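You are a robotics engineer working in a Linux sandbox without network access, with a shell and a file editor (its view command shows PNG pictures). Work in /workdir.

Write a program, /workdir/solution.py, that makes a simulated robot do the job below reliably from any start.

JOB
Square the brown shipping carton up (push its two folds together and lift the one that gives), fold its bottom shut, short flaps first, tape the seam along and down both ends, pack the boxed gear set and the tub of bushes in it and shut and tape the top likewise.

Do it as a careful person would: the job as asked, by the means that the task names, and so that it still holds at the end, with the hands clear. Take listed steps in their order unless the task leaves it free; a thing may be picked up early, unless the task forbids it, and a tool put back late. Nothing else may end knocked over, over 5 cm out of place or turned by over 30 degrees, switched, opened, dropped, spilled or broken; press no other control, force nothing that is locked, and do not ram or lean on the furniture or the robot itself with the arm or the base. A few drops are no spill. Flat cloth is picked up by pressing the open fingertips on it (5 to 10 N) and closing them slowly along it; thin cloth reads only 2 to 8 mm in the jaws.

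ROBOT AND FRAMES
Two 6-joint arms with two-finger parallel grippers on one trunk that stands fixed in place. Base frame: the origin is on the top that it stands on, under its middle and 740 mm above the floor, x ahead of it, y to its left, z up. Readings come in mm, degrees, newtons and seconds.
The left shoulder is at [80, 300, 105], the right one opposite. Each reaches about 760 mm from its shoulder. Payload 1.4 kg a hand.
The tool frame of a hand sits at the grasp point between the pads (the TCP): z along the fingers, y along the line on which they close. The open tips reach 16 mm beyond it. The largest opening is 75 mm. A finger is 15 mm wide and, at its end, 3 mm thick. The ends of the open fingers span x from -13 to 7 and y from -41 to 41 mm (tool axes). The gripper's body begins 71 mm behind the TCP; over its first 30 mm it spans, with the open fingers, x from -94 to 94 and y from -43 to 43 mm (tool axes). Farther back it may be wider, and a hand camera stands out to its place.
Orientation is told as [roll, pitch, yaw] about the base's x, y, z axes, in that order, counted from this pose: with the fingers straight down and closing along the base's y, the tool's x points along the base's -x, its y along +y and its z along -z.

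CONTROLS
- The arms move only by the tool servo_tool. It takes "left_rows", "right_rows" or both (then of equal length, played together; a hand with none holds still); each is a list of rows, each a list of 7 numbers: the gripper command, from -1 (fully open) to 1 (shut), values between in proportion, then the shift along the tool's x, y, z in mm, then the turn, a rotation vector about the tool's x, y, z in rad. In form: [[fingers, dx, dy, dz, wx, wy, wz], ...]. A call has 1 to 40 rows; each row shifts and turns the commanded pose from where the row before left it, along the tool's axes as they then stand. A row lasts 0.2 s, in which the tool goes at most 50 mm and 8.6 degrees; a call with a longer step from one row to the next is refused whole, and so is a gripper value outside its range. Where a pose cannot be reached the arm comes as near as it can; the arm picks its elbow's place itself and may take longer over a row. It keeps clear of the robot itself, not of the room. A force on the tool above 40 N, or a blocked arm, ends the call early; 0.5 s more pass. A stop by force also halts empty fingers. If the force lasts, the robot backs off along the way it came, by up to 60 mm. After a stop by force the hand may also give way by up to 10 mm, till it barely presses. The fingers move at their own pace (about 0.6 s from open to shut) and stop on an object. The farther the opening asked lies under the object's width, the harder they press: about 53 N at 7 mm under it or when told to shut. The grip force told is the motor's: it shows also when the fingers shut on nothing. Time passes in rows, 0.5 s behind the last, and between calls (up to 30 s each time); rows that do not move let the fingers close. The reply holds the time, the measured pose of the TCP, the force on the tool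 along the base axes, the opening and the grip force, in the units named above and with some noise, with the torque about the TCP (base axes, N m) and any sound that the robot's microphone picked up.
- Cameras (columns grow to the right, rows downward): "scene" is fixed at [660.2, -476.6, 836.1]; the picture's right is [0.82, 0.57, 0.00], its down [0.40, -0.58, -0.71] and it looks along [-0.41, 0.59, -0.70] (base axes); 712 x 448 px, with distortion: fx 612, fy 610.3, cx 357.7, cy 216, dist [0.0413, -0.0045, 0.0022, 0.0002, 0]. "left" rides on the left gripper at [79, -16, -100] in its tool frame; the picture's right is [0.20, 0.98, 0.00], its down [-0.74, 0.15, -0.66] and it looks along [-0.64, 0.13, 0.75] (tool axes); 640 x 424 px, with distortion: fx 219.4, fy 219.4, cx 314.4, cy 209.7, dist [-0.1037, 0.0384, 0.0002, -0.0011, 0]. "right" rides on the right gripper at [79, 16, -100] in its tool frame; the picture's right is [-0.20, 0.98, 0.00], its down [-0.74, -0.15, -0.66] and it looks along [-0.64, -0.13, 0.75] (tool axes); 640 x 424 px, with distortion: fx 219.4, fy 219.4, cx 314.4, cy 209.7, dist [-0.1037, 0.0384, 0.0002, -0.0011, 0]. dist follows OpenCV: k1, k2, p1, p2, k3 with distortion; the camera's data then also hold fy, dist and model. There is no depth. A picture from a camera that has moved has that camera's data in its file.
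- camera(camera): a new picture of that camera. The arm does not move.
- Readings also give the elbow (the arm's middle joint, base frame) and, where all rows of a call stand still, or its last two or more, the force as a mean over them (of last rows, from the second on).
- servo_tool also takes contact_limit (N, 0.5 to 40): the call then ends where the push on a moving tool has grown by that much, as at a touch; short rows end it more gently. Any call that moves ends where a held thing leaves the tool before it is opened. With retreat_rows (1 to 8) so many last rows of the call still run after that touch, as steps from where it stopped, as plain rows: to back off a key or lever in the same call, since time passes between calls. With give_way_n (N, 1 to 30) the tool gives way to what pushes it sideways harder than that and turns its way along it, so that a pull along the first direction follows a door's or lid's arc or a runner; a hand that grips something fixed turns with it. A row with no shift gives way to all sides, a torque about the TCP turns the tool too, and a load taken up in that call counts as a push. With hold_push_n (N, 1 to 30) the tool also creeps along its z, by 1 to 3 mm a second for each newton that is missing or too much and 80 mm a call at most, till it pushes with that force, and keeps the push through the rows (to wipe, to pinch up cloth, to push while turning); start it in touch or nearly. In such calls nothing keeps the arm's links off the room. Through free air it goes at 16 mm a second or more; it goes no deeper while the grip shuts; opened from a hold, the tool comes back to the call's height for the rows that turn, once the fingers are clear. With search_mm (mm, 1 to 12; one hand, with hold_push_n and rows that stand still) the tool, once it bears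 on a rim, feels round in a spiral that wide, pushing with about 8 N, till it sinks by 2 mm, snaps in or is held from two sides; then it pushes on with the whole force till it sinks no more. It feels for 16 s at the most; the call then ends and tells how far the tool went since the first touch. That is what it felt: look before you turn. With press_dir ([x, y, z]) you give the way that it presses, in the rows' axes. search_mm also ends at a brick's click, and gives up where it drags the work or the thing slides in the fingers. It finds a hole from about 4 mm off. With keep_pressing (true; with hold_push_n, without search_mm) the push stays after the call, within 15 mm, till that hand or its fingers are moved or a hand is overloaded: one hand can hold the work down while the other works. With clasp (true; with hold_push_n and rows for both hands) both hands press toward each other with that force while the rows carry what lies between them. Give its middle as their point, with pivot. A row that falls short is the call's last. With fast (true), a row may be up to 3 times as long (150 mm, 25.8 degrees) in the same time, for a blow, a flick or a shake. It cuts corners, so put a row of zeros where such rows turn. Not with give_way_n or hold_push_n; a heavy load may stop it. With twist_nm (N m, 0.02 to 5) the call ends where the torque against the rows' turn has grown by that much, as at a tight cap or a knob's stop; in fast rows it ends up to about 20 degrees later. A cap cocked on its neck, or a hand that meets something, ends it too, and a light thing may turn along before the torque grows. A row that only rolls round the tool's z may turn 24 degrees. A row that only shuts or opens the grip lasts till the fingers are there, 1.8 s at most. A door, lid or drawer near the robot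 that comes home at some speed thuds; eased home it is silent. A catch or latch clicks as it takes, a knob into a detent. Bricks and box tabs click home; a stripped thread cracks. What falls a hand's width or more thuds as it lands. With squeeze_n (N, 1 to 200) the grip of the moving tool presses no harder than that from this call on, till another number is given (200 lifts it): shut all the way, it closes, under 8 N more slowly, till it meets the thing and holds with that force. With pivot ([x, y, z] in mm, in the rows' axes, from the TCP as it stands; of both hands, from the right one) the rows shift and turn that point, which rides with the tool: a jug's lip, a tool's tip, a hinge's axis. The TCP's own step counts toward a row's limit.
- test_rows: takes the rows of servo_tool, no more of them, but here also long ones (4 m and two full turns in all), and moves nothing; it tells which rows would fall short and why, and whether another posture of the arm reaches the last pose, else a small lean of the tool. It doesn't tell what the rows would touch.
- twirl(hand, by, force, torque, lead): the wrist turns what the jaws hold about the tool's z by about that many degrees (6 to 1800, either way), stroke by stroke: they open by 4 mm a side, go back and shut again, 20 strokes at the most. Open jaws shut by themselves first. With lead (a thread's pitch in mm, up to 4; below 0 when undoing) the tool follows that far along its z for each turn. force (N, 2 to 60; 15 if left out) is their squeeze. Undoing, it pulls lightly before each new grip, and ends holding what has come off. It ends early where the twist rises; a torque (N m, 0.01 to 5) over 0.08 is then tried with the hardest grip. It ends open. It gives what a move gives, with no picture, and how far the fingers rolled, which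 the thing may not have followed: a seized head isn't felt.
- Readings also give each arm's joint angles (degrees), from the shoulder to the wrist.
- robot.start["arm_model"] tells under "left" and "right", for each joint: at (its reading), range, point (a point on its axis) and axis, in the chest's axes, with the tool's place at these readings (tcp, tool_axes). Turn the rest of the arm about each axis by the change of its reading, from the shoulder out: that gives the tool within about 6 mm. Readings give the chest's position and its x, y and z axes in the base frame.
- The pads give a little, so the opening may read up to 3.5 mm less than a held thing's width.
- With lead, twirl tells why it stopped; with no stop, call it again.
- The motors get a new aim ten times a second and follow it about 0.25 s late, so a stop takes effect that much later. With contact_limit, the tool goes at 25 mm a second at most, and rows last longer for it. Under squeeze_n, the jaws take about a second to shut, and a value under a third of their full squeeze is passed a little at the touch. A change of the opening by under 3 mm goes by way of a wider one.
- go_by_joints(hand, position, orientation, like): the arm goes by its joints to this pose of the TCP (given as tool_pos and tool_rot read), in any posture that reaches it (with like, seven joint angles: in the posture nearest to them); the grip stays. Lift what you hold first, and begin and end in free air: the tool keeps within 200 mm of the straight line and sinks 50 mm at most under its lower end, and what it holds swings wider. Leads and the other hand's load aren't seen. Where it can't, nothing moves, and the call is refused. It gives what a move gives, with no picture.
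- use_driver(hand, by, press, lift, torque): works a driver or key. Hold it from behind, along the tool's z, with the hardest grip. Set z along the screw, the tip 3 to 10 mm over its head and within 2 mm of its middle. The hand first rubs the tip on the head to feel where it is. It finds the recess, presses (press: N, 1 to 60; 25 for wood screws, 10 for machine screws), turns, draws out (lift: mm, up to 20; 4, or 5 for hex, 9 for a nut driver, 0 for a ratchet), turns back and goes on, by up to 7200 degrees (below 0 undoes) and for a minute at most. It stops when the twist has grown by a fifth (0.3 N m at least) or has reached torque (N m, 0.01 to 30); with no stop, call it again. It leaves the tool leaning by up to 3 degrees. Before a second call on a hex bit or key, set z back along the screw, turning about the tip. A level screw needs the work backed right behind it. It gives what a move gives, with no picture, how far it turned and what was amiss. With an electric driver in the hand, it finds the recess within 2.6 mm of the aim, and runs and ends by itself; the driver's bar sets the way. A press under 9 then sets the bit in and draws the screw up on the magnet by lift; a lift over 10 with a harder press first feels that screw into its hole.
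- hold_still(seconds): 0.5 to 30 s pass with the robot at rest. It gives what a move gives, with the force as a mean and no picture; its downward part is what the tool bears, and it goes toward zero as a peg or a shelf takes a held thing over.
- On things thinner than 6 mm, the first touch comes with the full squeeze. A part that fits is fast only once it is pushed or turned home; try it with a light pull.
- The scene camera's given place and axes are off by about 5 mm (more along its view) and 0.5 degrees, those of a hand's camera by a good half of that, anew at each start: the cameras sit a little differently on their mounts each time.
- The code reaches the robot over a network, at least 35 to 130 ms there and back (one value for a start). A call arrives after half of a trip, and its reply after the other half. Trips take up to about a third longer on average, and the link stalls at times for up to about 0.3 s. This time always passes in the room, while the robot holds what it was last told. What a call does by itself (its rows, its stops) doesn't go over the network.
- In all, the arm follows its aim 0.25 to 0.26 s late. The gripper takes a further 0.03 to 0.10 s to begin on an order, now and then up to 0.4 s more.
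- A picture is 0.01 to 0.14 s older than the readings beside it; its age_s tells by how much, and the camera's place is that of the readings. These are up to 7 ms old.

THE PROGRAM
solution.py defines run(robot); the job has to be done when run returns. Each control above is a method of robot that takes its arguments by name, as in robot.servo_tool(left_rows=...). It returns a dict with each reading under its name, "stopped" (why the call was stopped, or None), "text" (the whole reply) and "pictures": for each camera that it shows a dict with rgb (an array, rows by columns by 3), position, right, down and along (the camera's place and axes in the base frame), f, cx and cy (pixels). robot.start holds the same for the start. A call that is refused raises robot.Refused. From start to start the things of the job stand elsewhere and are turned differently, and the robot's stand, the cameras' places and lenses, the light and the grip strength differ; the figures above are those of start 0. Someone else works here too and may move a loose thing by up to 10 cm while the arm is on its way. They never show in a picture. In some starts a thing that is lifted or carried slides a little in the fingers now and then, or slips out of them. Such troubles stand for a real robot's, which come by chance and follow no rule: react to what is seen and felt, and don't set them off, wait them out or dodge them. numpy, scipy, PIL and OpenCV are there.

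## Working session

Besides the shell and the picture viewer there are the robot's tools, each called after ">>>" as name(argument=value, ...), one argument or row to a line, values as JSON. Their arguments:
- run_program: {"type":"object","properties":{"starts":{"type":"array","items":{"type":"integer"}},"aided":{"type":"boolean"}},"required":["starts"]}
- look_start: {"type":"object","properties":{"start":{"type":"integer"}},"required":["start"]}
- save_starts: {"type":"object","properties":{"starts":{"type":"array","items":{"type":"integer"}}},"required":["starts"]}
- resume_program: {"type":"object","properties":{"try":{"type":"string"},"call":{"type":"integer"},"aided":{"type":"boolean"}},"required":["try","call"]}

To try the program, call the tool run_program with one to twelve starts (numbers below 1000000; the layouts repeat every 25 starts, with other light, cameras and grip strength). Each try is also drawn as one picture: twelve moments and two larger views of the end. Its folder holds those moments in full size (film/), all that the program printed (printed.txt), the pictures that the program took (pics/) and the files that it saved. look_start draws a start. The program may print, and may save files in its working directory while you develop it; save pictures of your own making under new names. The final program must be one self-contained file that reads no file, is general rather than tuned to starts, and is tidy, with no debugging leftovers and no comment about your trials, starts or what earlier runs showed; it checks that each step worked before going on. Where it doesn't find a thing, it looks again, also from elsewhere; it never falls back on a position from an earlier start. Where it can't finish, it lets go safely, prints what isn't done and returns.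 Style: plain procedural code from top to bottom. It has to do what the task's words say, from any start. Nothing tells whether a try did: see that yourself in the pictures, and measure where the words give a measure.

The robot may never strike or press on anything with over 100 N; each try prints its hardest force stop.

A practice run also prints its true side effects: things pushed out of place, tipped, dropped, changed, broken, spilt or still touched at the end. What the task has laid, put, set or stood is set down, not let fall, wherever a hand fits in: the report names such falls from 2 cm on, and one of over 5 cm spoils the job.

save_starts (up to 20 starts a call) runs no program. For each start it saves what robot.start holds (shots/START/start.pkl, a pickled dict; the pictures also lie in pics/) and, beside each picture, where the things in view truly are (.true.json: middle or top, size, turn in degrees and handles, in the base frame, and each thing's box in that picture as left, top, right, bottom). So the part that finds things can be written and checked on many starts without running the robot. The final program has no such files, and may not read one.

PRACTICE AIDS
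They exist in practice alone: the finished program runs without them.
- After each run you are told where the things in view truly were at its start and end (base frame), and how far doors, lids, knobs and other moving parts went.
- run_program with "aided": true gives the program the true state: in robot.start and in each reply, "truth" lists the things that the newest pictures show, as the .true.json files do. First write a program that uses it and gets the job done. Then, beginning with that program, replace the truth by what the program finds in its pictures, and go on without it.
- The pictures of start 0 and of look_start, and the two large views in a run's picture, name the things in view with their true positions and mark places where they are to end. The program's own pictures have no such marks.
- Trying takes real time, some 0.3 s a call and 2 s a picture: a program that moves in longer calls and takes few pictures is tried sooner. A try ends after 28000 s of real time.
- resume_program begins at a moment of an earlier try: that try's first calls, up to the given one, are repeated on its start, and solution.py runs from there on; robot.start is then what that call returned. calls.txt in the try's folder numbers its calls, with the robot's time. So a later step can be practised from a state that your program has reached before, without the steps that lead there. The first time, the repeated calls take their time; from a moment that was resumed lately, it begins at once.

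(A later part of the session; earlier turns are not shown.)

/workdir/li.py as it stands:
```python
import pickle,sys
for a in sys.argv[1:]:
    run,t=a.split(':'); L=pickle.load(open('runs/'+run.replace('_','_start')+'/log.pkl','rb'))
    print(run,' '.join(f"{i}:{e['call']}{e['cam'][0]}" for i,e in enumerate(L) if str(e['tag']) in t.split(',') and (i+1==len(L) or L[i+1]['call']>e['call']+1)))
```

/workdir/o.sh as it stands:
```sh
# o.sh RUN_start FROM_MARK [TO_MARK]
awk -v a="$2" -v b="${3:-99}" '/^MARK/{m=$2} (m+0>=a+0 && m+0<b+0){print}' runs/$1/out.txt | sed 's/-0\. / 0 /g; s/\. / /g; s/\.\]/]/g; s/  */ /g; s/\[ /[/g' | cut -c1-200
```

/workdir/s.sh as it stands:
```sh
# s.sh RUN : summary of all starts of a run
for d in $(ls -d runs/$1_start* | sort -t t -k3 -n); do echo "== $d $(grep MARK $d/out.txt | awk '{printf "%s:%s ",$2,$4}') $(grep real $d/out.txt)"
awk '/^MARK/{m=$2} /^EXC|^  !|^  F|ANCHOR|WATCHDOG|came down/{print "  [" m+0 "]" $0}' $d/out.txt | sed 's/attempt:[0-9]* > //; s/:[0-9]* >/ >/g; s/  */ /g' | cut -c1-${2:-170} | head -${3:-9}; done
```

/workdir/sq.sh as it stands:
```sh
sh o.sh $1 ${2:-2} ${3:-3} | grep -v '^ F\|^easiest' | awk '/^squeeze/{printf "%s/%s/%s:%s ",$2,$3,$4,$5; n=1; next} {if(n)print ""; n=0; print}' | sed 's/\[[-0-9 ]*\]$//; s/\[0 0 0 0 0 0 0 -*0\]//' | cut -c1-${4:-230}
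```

>>> run_program(
  starts=[6,22,12,21,17,4,1,3],
  aided=true,
)

```text
start 6: the program ran to its end; ended at 331 s after 208 calls; force stops 1, the hardest at 40 N; side effects: order box right is still touched; order box left is still touched; picture: runs/077_start6/film.png
truly, at the start (base frame, mm): boxed gear set middle [175.0, 201.0, 18.0], turned -137.0 degrees; brown shipping carton inside top [95.0, -91.0, 79.0], turned -101.0 degrees; tub of bushes middle [144.0, 93.0, 19.0], turned 86.0 degrees; brown shipping carton back top flap middle [191.0, -264.0, 11.0], turned to 0.0 degrees (shut 90.0, open 0.0); red tape gun middle [224.0, -470.0, 29.0], turned 11.0 degrees; brown shipping carton front top flap middle [221.0, -117.0, 2.0], turned to 0.0 degrees (shut 90.0, open 0.0); brown shipping carton back wall middle [107.0, -247.0, 11.0], turned to 178.0 degrees (shut 90.0, open 0.0); carton leaflet middle [464.0, -108.0, 133.0], turned -100.0 degrees; brown shipping carton left top flap middle [223.0, -86.0, 8.0], turned to 0.0 degrees (shut 90.0, open 0.0); brown shipping carton left wall middle [142.0, -70.0, 8.0], turned to 2.0 degrees (shut 90.0, open 0.0); brown shipping carton right bottom flap middle [20.0, -260.0, 4.0], turned to -0.0 degrees (shut 90.0, open 0.0); brown shipping carton back bottom flap middle [22.0, -230.0, 11.0], turned to 0.0 degrees (shut 90.0, open 0.0); brown shipping carton front bottom flap middle [51.0, -83.0, 2.0], turned to 0.0 degrees (shut 90.0, open 0.0); blue motor lead middle [149.0, 520.0, 3.0]; brown shipping carton left bottom flap middle [61.0, -54.0, 8.0], turned to 0.0 degrees (shut 90.0, open 0.0); blue plug middle [25.0, 494.0, 7.0], turned 90.0 degrees
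truly, at the end (base frame, mm): brown shipping carton middle [208.0, 29.0, 125.0], turned -90.0 degrees; boxed gear set middle [376.0, 312.0, 18.0], turned 179.0 degrees; tub of bushes middle [419.0, 193.0, 19.0], turned 88.0 degrees; brown shipping carton left wall middle [191.0, 77.0, 231.0], turned to 77.5 degrees (shut 90.0, open 0.0); brown shipping carton right wall middle [191.0, -113.0, 135.0], turned to 77.5 degrees (shut 90.0, open 0.0); brown shipping carton left top flap middle [272.0, 69.0, 247.0], turned to 0.0 degrees (shut 90.0, open 0.0); brown shipping carton back wall middle [175.0, -65.0, 241.0], turned to 102.5 degrees (shut 90.0, open 0.0); brown shipping carton left bottom flap middle [111.0, 85.0, 215.0], turned to 0.0 degrees (shut 90.0, open 0.0); brown shipping carton right bottom flap middle [111.0, -105.0, 119.0], turned to 0.0 degrees (shut 90.0, open 0.0); brown shipping carton back top flap middle [259.0, -74.0, 258.0], turned to 0.0 degrees (shut 90.0, open 0.0); brown shipping carton back bottom flap middle [91.0, -57.0, 224.0], turned to 0.0 degrees (shut 90.0, open 0.0); brown shipping carton front bottom flap middle [124.0, 38.0, 108.0], turned to 0.1 degrees (shut 90.0, open 0.0); carton leaflet middle [464.0, -108.0, 133.0], turned -100.0 degrees; red tape gun middle [224.0, -470.0, 29.0], turned 11.0 degrees; blue motor lead middle [149.0, 520.0, 3.0]; blue plug middle [25.0, 494.0, 7.0], turned 90.0 degrees
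truly, parts that move: brown shipping carton back top flap turns from 90 (shut) to 0 (open) degrees: 0 at the start, 0 to 0 on the way, 0 at the end; brown shipping carton front top flap turns from 90 (shut) to 0 (open) degrees: 0 at the start, 0 to 0.1 on the way, 0.1 at the end; brown shipping carton back wall turns from 90 (shut) to 0 (open) degrees: 178 at the start, 102.5 to 178 on the way, 102.5 at the end; brown shipping carton left top flap turns from 90 (shut) to 0 (open) degrees: 0 at the start, 0 to 0 on the way, 0 at the end; brown shipping carton left wall turns from 90 (shut) to 0 (open) degrees: 2 at the start, 2 to 77.5 on the way, 77.5 at the end; brown shipping carton right bottom flap turns from 90 (shut) to 0 (open) degrees: -0 at the start, -0 to -0 on the way, 0 at the end; brown shipping carton back bottom flap turns from 90 (shut) to 0 (open) degrees: 0 at the start, 0 to 0 on the way, 0 at the end; brown shipping carton front bottom flap turns from 90 (shut) to 0 (open) degrees: 0 at the start, 0 to 0.1 on the way, 0.1 at the end
Could not square the carton up: the robot stopped short (stopped in row 6 (left hand): the force on the tool passed its limit at 40 N (the readings are from after the stop); the commanded pose is now the measured one)
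Could not let go: the carton is not seen as it should be
Could not square the carton up: the carton is not seen as it should be
Could not let go: the carton is not seen as it should be
Could not square the carton up: the carton is not seen as it should be
Could not let go: the carton is not seen as it should be

start 22: the simulator could not run this start; take another

start 12: the simulator could not run this start; take another

start 21: the program ran to its end; ended at 767 s after 403 calls; force stops 1, the hardest at 40 N; side effects: none; picture: runs/077_start21/film.png
truly, at the start (base frame, mm): boxed gear set middle [170.0, -103.0, 18.0], turned -115.0 degrees; brown shipping carton inside top [224.0, 119.0, 79.0], turned 67.0 degrees; tub of bushes middle [239.0, -238.0, 19.0], turned 83.0 degrees; brown shipping carton right bottom flap middle [331.0, 269.0, 4.0], turned to -0.0 degrees (shut 90.0, open 0.0); brown shipping carton back bottom flap middle [323.0, 240.0, 11.0], turned to 0.0 degrees (shut 90.0, open 0.0); brown shipping carton back wall middle [243.0, 273.0, 11.0], turned to 178.0 degrees (shut 90.0, open 0.0); brown shipping carton back top flap middle [163.0, 307.0, 11.0], turned to 0.0 degrees (shut 90.0, open 0.0); blue plug middle [275.0, -494.0, 7.0], turned -90.0 degrees; brown shipping carton front bottom flap middle [265.0, 102.0, 2.0], turned to 0.0 degrees (shut 90.0, open 0.0); brown shipping carton left bottom flap middle [250.0, 75.0, 8.0], turned to 0.0 degrees (shut 90.0, open 0.0); blue plug middle [275.0, -546.0, 7.0], turned -90.0 degrees; brown shipping carton left wall middle [174.0, 107.0, 8.0], turned to 2.0 degrees (shut 90.0, open 0.0); brown shipping carton front top flap middle [106.0, 168.0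, 2.0], turned to 0.0 degrees (shut 90.0, open 0.0); red tape gun middle [159.0, 515.0, 29.0], turned -179.0 degrees; blue motor lead middle [151.0, -520.0, 3.0]; brown shipping carton left top flap middle [98.0, 139.0, 8.0], turned to 0.0 degrees (shut 90.0, open 0.0)
truly, at the end (base frame, mm): brown shipping carton middle [312.0, -230.0, 2.0], turned 81.0 degrees; boxed gear set middle [308.0, -440.0, 18.0], turned -92.0 degrees; brown shipping carton inside top [354.0, -236.0, 79.0], turned 81.0 degrees; tub of bushes middle [38.0, 659.0, 19.0], turned -51.0 degrees; brown shipping carton left top flap middle [223.0, -267.0, 54.0], turned to 0.0 degrees (shut 90.0, open 0.0); brown shipping carton left wall middle [305.0, -279.0, 54.0], turned to 40.8 degrees (shut 90.0, open 0.0); brown shipping carton back wall middle [329.0, -118.0, 104.0], turned to 139.2 degrees (shut 90.0, open 0.0); brown shipping carton back top flap middle [244.0, -105.0, 104.0], turned to -0.0 degrees (shut 90.0, open 0.0); blue plug middle [274.0, -497.0, 7.0], turned -92.0 degrees; brown shipping carton right wall middle [336.0, -69.0, 51.0], turned to 40.8 degrees (shut 90.0, open 0.0); brown shipping carton right top flap middle [255.0, -57.0, 51.0], turned to 0.4 degrees (shut 90.0, open 0.0); brown shipping carton left bottom flap middle [386.0, -291.0, 54.0], turned to -0.2 degrees (shut 90.0, open 0.0); brown shipping carton back bottom flap middle [414.0, -131.0, 104.0], turned to 0.0 degrees (shut 90.0, open 0.0); brown shipping carton front top flap middle [227.0, -217.0, 2.0], turned to 1.0 degrees (shut 90.0, open 0.0); blue motor lead middle [151.0, -520.0, 3.0]; blue plug middle [275.0, -546.0, 7.0], turned -90.0 degrees
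truly, parts that move: brown shipping carton right bottom flap turns from 90 (shut) to 0 (open) degrees: -0 at the start, -0 to 0.5 on the way, 0.4 at the end; brown shipping carton back bottom flap turns from 90 (shut) to 0 (open) degrees: 0 at the start, 0 to 0 on the way, 0 at the end; brown shipping carton back wall turns from 90 (shut) to 0 (open) degrees: 178 at the start, 87.6 to 178 on the way, 139.2 at the end; brown shipping carton back top flap turns from 90 (shut) to 0 (open) degrees: 0 at the start, -0.1 to 0 on the way, -0 at the end; brown shipping carton front bottom flap turns from 90 (shut) to 0 (open) degrees: 0 at the start, 0 to 1.3 on the way, 0.6 at the end; brown shipping carton left bottom flap turns from 90 (shut) to 0 (open) degrees: 0 at the start, -0.3 to 0 on the way, -0.2 at the end; brown shipping carton left wall turns from 90 (shut) to 0 (open) degrees: 2 at the start, 2 to 92.4 on the way, 40.8 at the end; brown shipping carton front top flap turns from 90 (shut) to 0 (open) degrees: 0 at the start, 0 to 1.2 on the way, 1 at the end
Could not square the carton up: the robot stopped short (stopped in row 10 (right hand): the force on the tool passed its limit at 40 N (the readings are from after the stop); the commanded pose is now the measured one)
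Could not let go: the carton is not seen as it should be
Could not square the carton up: the walls do not stay up
Could not let go: the carton is not seen as it should be
Could not square the carton up: a pose is out of reach

start 17: the program ran to its end; ended at 327 s after 190 calls; force stops 1, the hardest at 40 N; side effects: none; picture: runs/077_start17/film.png
truly, at the start (base frame, mm): boxed gear set middle [181.0, -52.0, 18.0], turned -67.0 degrees; brown shipping carton inside top [213.0, 166.0, 79.0], turned 89.0 degrees; brown shipping carton back bottom flap middle [261.0, 315.0, 11.0], turned to 0.0 degrees (shut 90.0, open 0.0); brown shipping carton right bottom flap middle [258.0, 345.0, 4.0], turned to -0.0 degrees (shut 90.0, open 0.0); brown shipping carton front bottom flap middle [257.0, 165.0, 2.0], turned to 0.0 degrees (shut 90.0, open 0.0); brown shipping carton left bottom flap middle [252.0, 135.0, 8.0], turned to 0.0 degrees (shut 90.0, open 0.0); brown shipping carton back wall middle [174.0, 317.0, 11.0], turned to 178.0 degrees (shut 90.0, open 0.0); brown shipping carton right wall middle [175.0, 347.0, 4.0], turned to 2.0 degrees (shut 90.0, open 0.0); blue plug middle [225.0, -444.0, 7.0], turned -90.0 degrees; blue plug middle [225.0, -496.0, 7.0], turned -90.0 degrees; brown shipping carton left wall middle [170.0, 137.0, 8.0], turned to 2.0 degrees (shut 90.0, open 0.0); brown shipping carton back top flap middle [88.0, 319.0, 11.0], turned to 0.0 degrees (shut 90.0, open 0.0); brown shipping carton right top flap middle [93.0, 349.0, 4.0], turned to -0.0 degrees (shut 90.0, open 0.0); brown shipping carton front top flap middle [84.0, 169.0, 2.0], turned to 0.0 degrees (shut 90.0, open 0.0); brown shipping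 carton left top flap middle [87.0, 139.0, 8.0], turned to 0.0 degrees (shut 90.0, open 0.0); blue motor lead middle [101.0, -470.0, 3.0]
truly, at the end (base frame, mm): brown shipping carton middle [220.0, -51.0, 2.0], turned 99.0 degrees; boxed gear set middle [258.0, 535.0, 18.0], turned 90.0 degrees; brown shipping carton inside top [262.0, -45.0, 79.0], turned 99.0 degrees; tub of bushes middle [62.0, -145.0, 19.0], turned 7.0 degrees; brown shipping carton left wall middle [224.0, -82.0, 15.0], turned to 7.1 degrees (shut 90.0, open 0.0); brown shipping carton back wall middle [198.0, 96.0, 24.0], turned to 172.9 degrees (shut 90.0, open 0.0); brown shipping carton left top flap middle [143.0, -94.0, 15.0], turned to -0.3 degrees (shut 90.0, open 0.0); brown shipping carton right wall middle [193.0, 126.0, 11.0], turned to 7.1 degrees (shut 90.0, open 0.0); brown shipping carton back top flap middle [112.0, 83.0, 24.0], turned to -0.1 degrees (shut 90.0, open 0.0); brown shipping carton right top flap middle [112.0, 114.0, 12.0], turned to 0.6 degrees (shut 90.0, open 0.0); brown shipping carton front top flap middle [135.0, -64.0, 2.0], turned to 0.8 degrees (shut 90.0, open 0.0); brown shipping carton back bottom flap middle [283.0, 109.0, 24.0], turned to 0.0 degrees (shut 90.0, open 0.0); brown shipping carton right bottom flap middle [275.0, 139.0, 11.0], turned to 0.2 degrees (shut 90.0, open 0.0); brown shipping carton left bottom flap middle [306.0, -70.0, 15.0], turned to 0.0 degrees (shut 90.0, open 0.0); brown shipping carton front bottom flap middle [305.0, -39.0, 2.0], turned to 0.1 degrees (shut 90.0, open 0.0); carton leaflet middle [-189.0, 191.0, 133.0], turned 85.0 degrees
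truly, parts that move: brown shipping carton back bottom flap turns from 90 (shut) to 0 (open) degrees: 0 at the start, 0 to 0 on the way, 0 at the end; brown shipping carton right bottom flap turns from 90 (shut) to 0 (open) degrees: -0 at the start, -0 to 0.2 on the way, 0.2 at the end; brown shipping carton front bottom flap turns from 90 (shut) to 0 (open) degrees: 0 at the start, 0 to 0.1 on the way, 0.1 at the end; brown shipping carton left bottom flap turns from 90 (shut) to 0 (open) degrees: 0 at the start, 0 to 0 on the way, 0 at the end; brown shipping carton back wall turns from 90 (shut) to 0 (open) degrees: 178 at the start, 138.9 to 178 on the way, 172.9 at the end; brown shipping carton right wall turns from 90 (shut) to 0 (open) degrees: 2 at the start, 2 to 41.1 on the way, 7.1 at the end; brown shipping carton left wall turns from 90 (shut) to 0 (open) degrees: 2 at the start, 2 to 41.1 on the way, 7.1 at the end; brown shipping carton back top flap turns from 90 (shut) to 0 (open) degrees: 0 at the start, -0.1 to 0 on the way, -0.1 at the end
Could not square the carton up: the robot stopped short (stopped in row 5 (right hand): the force on the tool passed its limit at 40 N (the readings are from after the stop); the commanded pose is now the measured one)
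Could not let go: the carton is not seen as it should be
Could not square the carton up: the carton is not seen as it should be
Could not let go: the carton is not seen as it should be
Could not square the carton up: the carton is not seen as it should be
Could not let go: the carton is not seen as it should be

start 4: the simulator could not run this start; take another

start 1: the program ran to its end; ended at 344 s after 215 calls; force stops 1, the hardest at 40 N; side effects: order box back is still touched; order box left bottom is still touched; picture: runs/077_start1/film.png
truly, at the start (base frame, mm): brown shipping carton middle [219.0, 89.0, 2.0], turned 84.0 degrees; boxed gear set middle [315.0, -166.0, 18.0], turned -68.0 degrees; brown shipping carton inside top [261.0, 84.0, 79.0], turned 84.0 degrees; tub of bushes middle [173.0, -105.0, 19.0], turned 152.0 degrees; brown shipping carton back bottom flap middle [322.0, 229.0, 11.0], turned to 0.0 degrees (shut 90.0, open 0.0); brown shipping carton back wall middle [236.0, 238.0, 11.0], turned to 178.0 degrees (shut 90.0, open 0.0); blue plug middle [325.0, -444.0, 7.0], turned -90.0 degrees; blue plug middle [325.0, -496.0, 7.0], turned -90.0 degrees; brown shipping carton front bottom flap middle [305.0, 80.0, 2.0], turned to 0.0 degrees (shut 90.0, open 0.0); brown shipping carton back top flap middle [150.0, 247.0, 11.0], turned to 0.0 degrees (shut 90.0, open 0.0); brown shipping carton left bottom flap middle [298.0, 50.0, 8.0], turned to 0.0 degrees (shut 90.0, open 0.0); blue motor lead middle [201.0, -470.0, 3.0]; brown shipping carton left wall middle [216.0, 59.0, 8.0], turned to 2.0 degrees (shut 90.0, open 0.0); brown shipping carton front top flap middle [133.0, 99.0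, 2.0], turned to 0.0 degrees (shut 90.0, open 0.0); red tape gun middle [186.0, 541.0, 29.0], turned -170.0 degrees; brown shipping carton left top flap middle [134.0, 68.0, 8.0], turned to 0.0 degrees (shut 90.0, open 0.0)
truly, at the end (base frame, mm): brown shipping carton middle [209.0, -20.0, 127.0], turned 67.0 degrees; boxed gear set middle [313.0, -316.0, 18.0], turned -179.0 degrees; brown shipping carton inside top [184.0, 11.0, 205.0], turned 67.0 degrees; tub of bushes middle [318.0, 463.0, 19.0], turned 152.0 degrees; brown shipping carton left bottom flap middle [173.0, -80.0, 259.0], turned to 0.4 degrees (shut 90.0, open 0.0); brown shipping carton left wall middle [120.0, -75.0, 196.0], turned to 83.9 degrees (shut 90.0, open 0.0); brown shipping carton right wall middle [201.0, 116.0, 146.0], turned to 83.9 degrees (shut 90.0, open 0.0); brown shipping carton back wall middle [112.0, 61.0, 214.0], turned to 96.1 degrees (shut 90.0, open 0.0); brown shipping carton right bottom flap middle [254.0, 111.0, 209.0], turned to -0.0 degrees (shut 90.0, open 0.0); brown shipping carton front bottom flap middle [264.0, -26.0, 194.0], turned to 0.2 degrees (shut 90.0, open 0.0); brown shipping carton back bottom flap middle [167.0, 55.0, 281.0], turned to -0.0 degrees (shut 90.0, open 0.0); brown shipping carton right top flap middle [149.0, 122.0, 82.0], turned to -0.0 degrees (shut 90.0, open 0.0); brown shipping carton back top flap middle [58.0, 67.0, 148.0], turned to 0.0 degrees (shut 90.0, open 0.0); brown shipping carton left top flap middle [68.0, -69.0, 132.0], turned to 0.0 degrees (shut 90.0, open 0.0); brown shipping carton front top flap middle [155.0, -14.0, 61.0], turned to 0.2 degrees (shut 90.0, open 0.0); carton leaflet middle [-164.0, 215.0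, 133.0], turned 90.0 degrees
truly, parts that move: brown shipping carton back bottom flap turns from 90 (shut) to 0 (open) degrees: 0 at the start, 0 to 0 on the way, -0 at the end; brown shipping carton back wall turns from 90 (shut) to 0 (open) degrees: 178 at the start, 96.1 to 178 on the way, 96.1 at the end; brown shipping carton front bottom flap turns from 90 (shut) to 0 (open) degrees: 0 at the start, 0 to 0.2 on the way, 0.2 at the end; brown shipping carton back top flap turns from 90 (shut) to 0 (open) degrees: 0 at the start, 0 to 0 on the way, 0 at the end; brown shipping carton left bottom flap turns from 90 (shut) to 0 (open) degrees: 0 at the start, 0 to 0.4 on the way, 0.4 at the end; brown shipping carton left wall turns from 90 (shut) to 0 (open) degrees: 2 at the start, 2 to 83.9 on the way, 83.9 at the end; brown shipping carton front top flap turns from 90 (shut) to 0 (open) degrees: 0 at the start, 0 to 0.3 on the way, 0.2 at the end; brown shipping carton left top flap turns from 90 (shut) to 0 (open) degrees: 0 at the start, 0 to 0 on the way, 0 at the end
Could not square the carton up: the robot stopped short (stopped in row 5 (right hand): the force on the tool passed its limit at 40 N (the readings are from after the stop); the commanded pose is now the measured one)
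Could not let go: the carton is not seen as it should be
Could not square the carton up: the carton is not seen as it should be
Could not let go: the carton is not seen as it should be
Could not square the carton up: the carton is not seen as it should be
Could not let go: the carton is not seen as it should be

start 3: the program ran to its end; ended at 868 s after 491 calls; force stops 1, the hardest at 40 N; side effects: none; picture: runs/077_start3/film.png
truly, at the start (base frame, mm): brown shipping carton middle [215.0, 140.0, 2.0], turned 90.0 degrees; boxed gear set middle [272.0, -36.0, 18.0], turned -97.0 degrees; brown shipping carton inside top [257.0, 140.0, 79.0], turned 90.0 degrees; tub of bushes middle [354.0, -42.0, 19.0], turned 71.0 degrees; brown shipping carton back bottom flap middle [301.0, 290.0, 11.0], turned to 0.0 degrees (shut 90.0, open 0.0); blue plug middle [325.0, -444.0, 7.0], turned -90.0 degrees; brown shipping carton back wall middle [215.0, 290.0, 11.0], turned to 178.0 degrees (shut 90.0, open 0.0); brown shipping carton front bottom flap middle [301.0, 140.0, 2.0], turned to 0.0 degrees (shut 90.0, open 0.0); brown shipping carton left bottom flap middle [297.0, 110.0, 8.0], turned to 0.0 degrees (shut 90.0, open 0.0); blue plug middle [325.0, -496.0, 7.0], turned -90.0 degrees; brown shipping carton left wall middle [215.0, 110.0, 8.0], turned to 2.0 degrees (shut 90.0, open 0.0); brown shipping carton back top flap middle [129.0, 290.0, 11.0], turned to 0.0 degrees (shut 90.0, open 0.0); blue motor lead middle [201.0, -470.0, 3.0]; brown shipping carton front top flap middle [129.0, 140.0, 2.0], turned to 0.0 degrees (shut 90.0, open 0.0); brown shipping carton left top flap middle [133.0, 110.0, 8.0], turned to 0.0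 degrees (shut 90.0, open 0.0); red tape gun middle [186.0, 541.0, 29.0], turned -170.0 degrees
truly, at the end (base frame, mm): brown shipping carton middle [273.0, -206.0, 2.0], turned 81.0 degrees; boxed gear set middle [330.0, -388.0, 18.0], turned -173.0 degrees; brown shipping carton inside top [315.0, -212.0, 79.0], turned 81.0 degrees; tub of bushes middle [321.0, 486.0, 19.0], turned 116.0 degrees; brown shipping carton left top flap middle [184.0, -242.0, 55.0], turned to 0.1 degrees (shut 90.0, open 0.0); brown shipping carton left wall middle [265.0, -255.0, 55.0], turned to 41.7 degrees (shut 90.0, open 0.0); blue motor lead middle [201.0, -470.0, 3.0]; brown shipping carton back top flap middle [206.0, -81.0, 105.0], turned to 0.1 degrees (shut 90.0, open 0.0); blue plug middle [325.0, -444.0, 7.0], turned -90.0 degrees; brown shipping carton back wall middle [291.0, -95.0, 105.0], turned to 138.3 degrees (shut 90.0, open 0.0); brown shipping carton left bottom flap middle [346.0, -268.0, 55.0], turned to 0.1 degrees (shut 90.0, open 0.0); brown shipping carton right top flap middle [217.0, -33.0, 52.0], turned to 0.5 degrees (shut 90.0, open 0.0); brown shipping carton right wall middle [299.0, -45.0, 52.0], turned to 41.7 degrees (shut 90.0, open 0.0); blue plug middle [325.0, -496.0, 7.0], turned -90.0 degrees; brown shipping carton front top flap middle [188.0, -192.0, 2.0], turned to 0.9 degrees (shut 90.0, open 0.0); brown shipping carton back bottom flap middle [376.0, -109.0, 105.0], turned to 0.0 degrees (shut 90.0, open 0.0)
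truly, parts that move: brown shipping carton back bottom flap turns from 90 (shut) to 0 (open) degrees: 0 at the start, 0 to 0 on the way, 0 at the end; brown shipping carton back wall turns from 90 (shut) to 0 (open) degrees: 178 at the start, 87 to 178 on the way, 138.3 at the end; brown shipping carton front bottom flap turns from 90 (shut) to 0 (open) degrees: 0 at the start, 0 to 0.8 on the way, 0.6 at the end; brown shipping carton left bottom flap turns from 90 (shut) to 0 (open) degrees: 0 at the start, 0 to 0.1 on the way, 0.1 at the end; brown shipping carton left wall turns from 90 (shut) to 0 (open) degrees: 2 at the start, 2 to 93 on the way, 41.7 at the end; brown shipping carton back top flap turns from 90 (shut) to 0 (open) degrees: 0 at the start, 0 to 0.1 on the way, 0.1 at the end; brown shipping carton front top flap turns from 90 (shut) to 0 (open) degrees: 0 at the start, 0 to 1.3 on the way, 0.9 at the end; brown shipping carton left top flap turns from 90 (shut) to 0 (open) degrees: 0 at the start, 0 to 0.1 on the way, 0.1 at the end
Could not square the carton up: the robot stopped short (stopped in row 13 (right hand): the force on the tool passed its limit at 40 N (the readings are from after the stop); the commanded pose is now the measured one)
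Could not let go: the carton is not seen as it should be
Could not square the carton up: the walls do not stay up
Could not let go: the carton is not seen as it should be
Could not square the carton up: a pose is out of reach
```

```bash
cd /workdir; sh s.sh 077 150 7
```

```text
== runs/077_start1 1:52 2:85  real 1011
 [2] ! 138 ['stopped in row 5 (right hand): the force on the tool passed its limit at 40 N (the readings are from after the stop); the commanded pose 
 [2]EXC Trouble('the robot stopped short (stopped in row 5 (right hand): the force on the tool passed its limit at 40 N (the readings are from after t
 [2]ANCHOR left [ 0.1 -0.5 0.2 4.3 1.2 0.7]
 [2]EXC Trouble('the carton is not seen as it should be') let_go > observe:1289
 [2]ANCHOR left [ 0. -0.5 0.1 4.2 1.2 0.7]
 [2]ANCHOR left [ 0. -0.5 -0. 4.2 1.2 0.7]
 [2]EXC Trouble('the carton is not seen as it should be') square > observe:1289
== runs/077_start3 1:54 2:92  real 1590
 [2] ! 147 ['stopped in row 13 (right hand): the force on the tool passed its limit at 40 N (the readings are from after the stop); the commanded pose
 [2]EXC Trouble('the robot stopped short (stopped in row 13 (right hand): the force on the tool passed its limit at 40 N (the readings are from after 
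 [2]EXC Trouble('the carton is not seen as it should be') let_go > observe:1289
 [2]EXC Trouble('the walls do not stay up') square:2245
 [2]EXC Trouble('the carton is not seen as it should be') let_go > observe:1289
 [2]EXC NoWay('a pose is out of reach') square > square_up > straight > through > through:384
== runs/077_start4  
== runs/077_start6 1:52 2:87  real 1002
 [2] ! 140 ['stopped in row 6 (left hand): the force on the tool passed its limit at 40 N (the readings are from after the stop); the commanded pose i
 [2]EXC Trouble('the robot stopped short (stopped in row 6 (left hand): the force on the tool passed its limit at 40 N (the readings are from after th
 [2]EXC Trouble('the carton is not seen as it should be') let_go > observe:1289
 [2]EXC Trouble('the carton is not seen as it should be') square > observe:1289
 [2]EXC Trouble('the carton is not seen as it should be') let_go > observe:1289
 [2]EXC Trouble('the carton is not seen as it should be') square > observe:1289
 [2]EXC Trouble('the carton is not seen as it should be') let_go > observe:1289
== runs/077_start12  
== runs/077_start17 1:53 2:71  real 950
 [2] ! 122 ['stopped in row 5 (right hand): the force on the tool passed its limit at 40 N (the readings are from after the stop); the commanded pose 
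 [2]EXC Trouble('the robot stopped short (stopped in row 5 (right hand): the force on the tool passed its limit at 40 N (the readings are from after t
 [2]EXC Trouble('the carton is not seen as it should be') let_go > observe:1289
 [2]EXC Trouble('the carton is not seen as it should be') square > observe:1289
 [2]EXC Trouble('the carton is not seen as it should be') let_go > observe:1289
 [2]EXC Trouble('the carton is not seen as it should be') square > observe:1289
 [2]EXC Trouble('the carton is not seen as it should be') let_go > observe:1289
== runs/077_start21 1:52 2:85  real 1514
 [2] ! 139 ['stopped in row 10 (right hand): the force on the tool passed its limit at 40 N (the readings are from after the stop); the commanded pose
 [2]EXC Trouble('the robot stopped short (stopped in row 10 (right hand): the force on the tool passed its limit at 40 N (the readings are from after 
 [2]EXC Trouble('the carton is not seen as it should be') let_go > observe:1289
 [2]EXC Trouble('the walls do not stay up') square:2245
 [2]EXC Trouble('the carton is not seen as it should be') let_go > observe:1289
 [2]EXC NoWay('a pose is out of reach') square > square_up > straight > through > through:384
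== runs/077_start22  
```

```bash
cd /workdir; for s in 4 12 22; do ls runs/077_start$s; tail -n 4 runs/077_start$s/out.txt | cut -c1-160; done; free -g | head -2; nproc; df -h /workdir | tail -1; du -sh runs; for s in 1 3 6 17 21; do sh sq.sh 077_start$s | grep '/.*:' | head -1| cut -c1-200; done; python3 li.py 077_6:2 077_1:2 077_3:2 077_17:2 077_21:2 | cut -c1-140; sh sq.sh 077_start17 | grep '^ V' | sed -n 3,7p | cut -c1-100
```

```text
out.txt
pics
printed.txt
solution.py
cal 0.31 {'scene': array([65, 61]), 'left': array([100,  93, 100,  82,  80,  56,  74,  91,  87,  85,  80, 100]), 'right': array([ 83,  97,  94,  92,  72,  88,  
cal 0.12 {'scene': array([98, 91]), 'left': array([100, 100,  93,  92, 100,  92, 100, 100,  95, 100,  86, 100]), 'right': array([100, 100,  98, 100,  82,  91, 1
find gear set [227.1 240.7] -3 [-2.9  0.7 -3.2] 0.78 0.75
find tub [192.6 109.3] 0 [ 2.6 -0.7 -0. ] 0.68 0.45
out.txt
pics
printed.txt
solution.py
cal 0.29 {'scene': array([97, 97]), 'left': array([100,  94, 100,  92,  98,  63,  70,  70,  93,  83,  68, 100]), 'right': array([100,  87,  91,  94,  49,  63,  
cal 0.14 {'scene': array([72, 70]), 'left': array([100,  97,  86,  95,  96,  90,  98,  95,  97,  97,  98, 100]), 'right': array([100,  92,  93, 100,  78,  92,  
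find gear set [110.2  94.8] 81 [-0.2 -0.2 -3.4] 0.74 0.91
find tub [211.2 166.3] 0 [ 1.2  6.3 -0. ] 0.57 0.59
out.txt
pics
printed.txt
solution.py
cal 0.46 {'scene': array([71, 89]), 'left': array([100,  69,  77,  58,  71,  59,  51,  61,  87,  73,  83, 100]), 'right': array([100,  72,  70,  93,  72,  97,  
cal 0.17 {'scene': array([100, 100]), 'left': array([100, 100, 100,  89,  98, 100, 100, 100,  95,  98,  97, 100]), 'right': array([100,  95, 100, 100, 100, 100,
find gear set [215.3 216.4] 154 [ 0.3 -1.4 -2.4] 0.68 0.88
find tub [  4.  124.1] 0 [-1.   4.1  0. ] 0.58 0.45
               total        used        free      shared  buff/cache   available
Mem:               3           0           3           0           0           3
2
/dev/vda        252G  4.5G   77G   6% /
3.0G	runs
12/3/46:1.8 16/3/49:3.3 19/3/52:4.4 20/3/42:5.2 21/3/32:22.8 
12/3/46:1.1 16/3/49:2.1 19/3/52:3.2 20/3/42:4.3 21/3/32:22.2 
12/3/46:1.1 16/3/49:2.8 19/3/52:3.4 20/3/42:11.2 21/3/32:22.2 
12/3/46:0.6 16/3/49:1.3 19/3/52:2.2 20/3/42:3.3 21/3/32:19.0 
12/3/46:1.2 16/3/49:2.2 19/3/52:2.8 20/3/42:20.3 
077_6 32:92r 35:107r 38:124r 41:151r 44:156r 47:161r 50:166r 53:177r 56:182r 59:187r 62:192r 65:203r 68:208r
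077_1 32:90r 35:106r 38:122r 41:149r 44:155r 47:161r 50:167r 53:179r 56:185r 59:191r 62:197r 65:209r 68:215r
077_3 32:97r 35:113r 38:131r 41:158r 44:163r 47:168r 50:184r 53:200r 56:216r 59:232r 62:248r 65:264r 68:280r 71:296r 74:312r 77:334r 80:339r
077_17 30:76r 33:90r 36:106r 39:133r 42:138r 45:143r 48:148r 51:159r 54:164r 57:169r 60:174r 63:185r 66:190r
077_21 32:90r 35:106r 38:124r 41:150r 44:155r 47:160r 50:176r 53:192r 56:208r 59:224r 62:240r 65:256r 68:272r 71:288r 74:304r 77:326r 80:331
 V 0.97 [226 28 7] yaw 91 a 2  | err [0 1 0] 0.1 -0.0 
 V 0.5 [208 25 7] yaw 99 a 2  | err [-1 3 -6] 0.9 -5.1 
 V 0.49 [208 25 7] yaw 99 a 2  | err [-1 3 -6] 0.9 -5.1 
 V 0.49 [208 25 7] yaw 100 a 2  | err [-1 3 -6] 1.1 -5.1 
 V 0.49 [208 25 7] yaw 100 a 2  | err [-1 3 -6] 1.1 -5.1 
```

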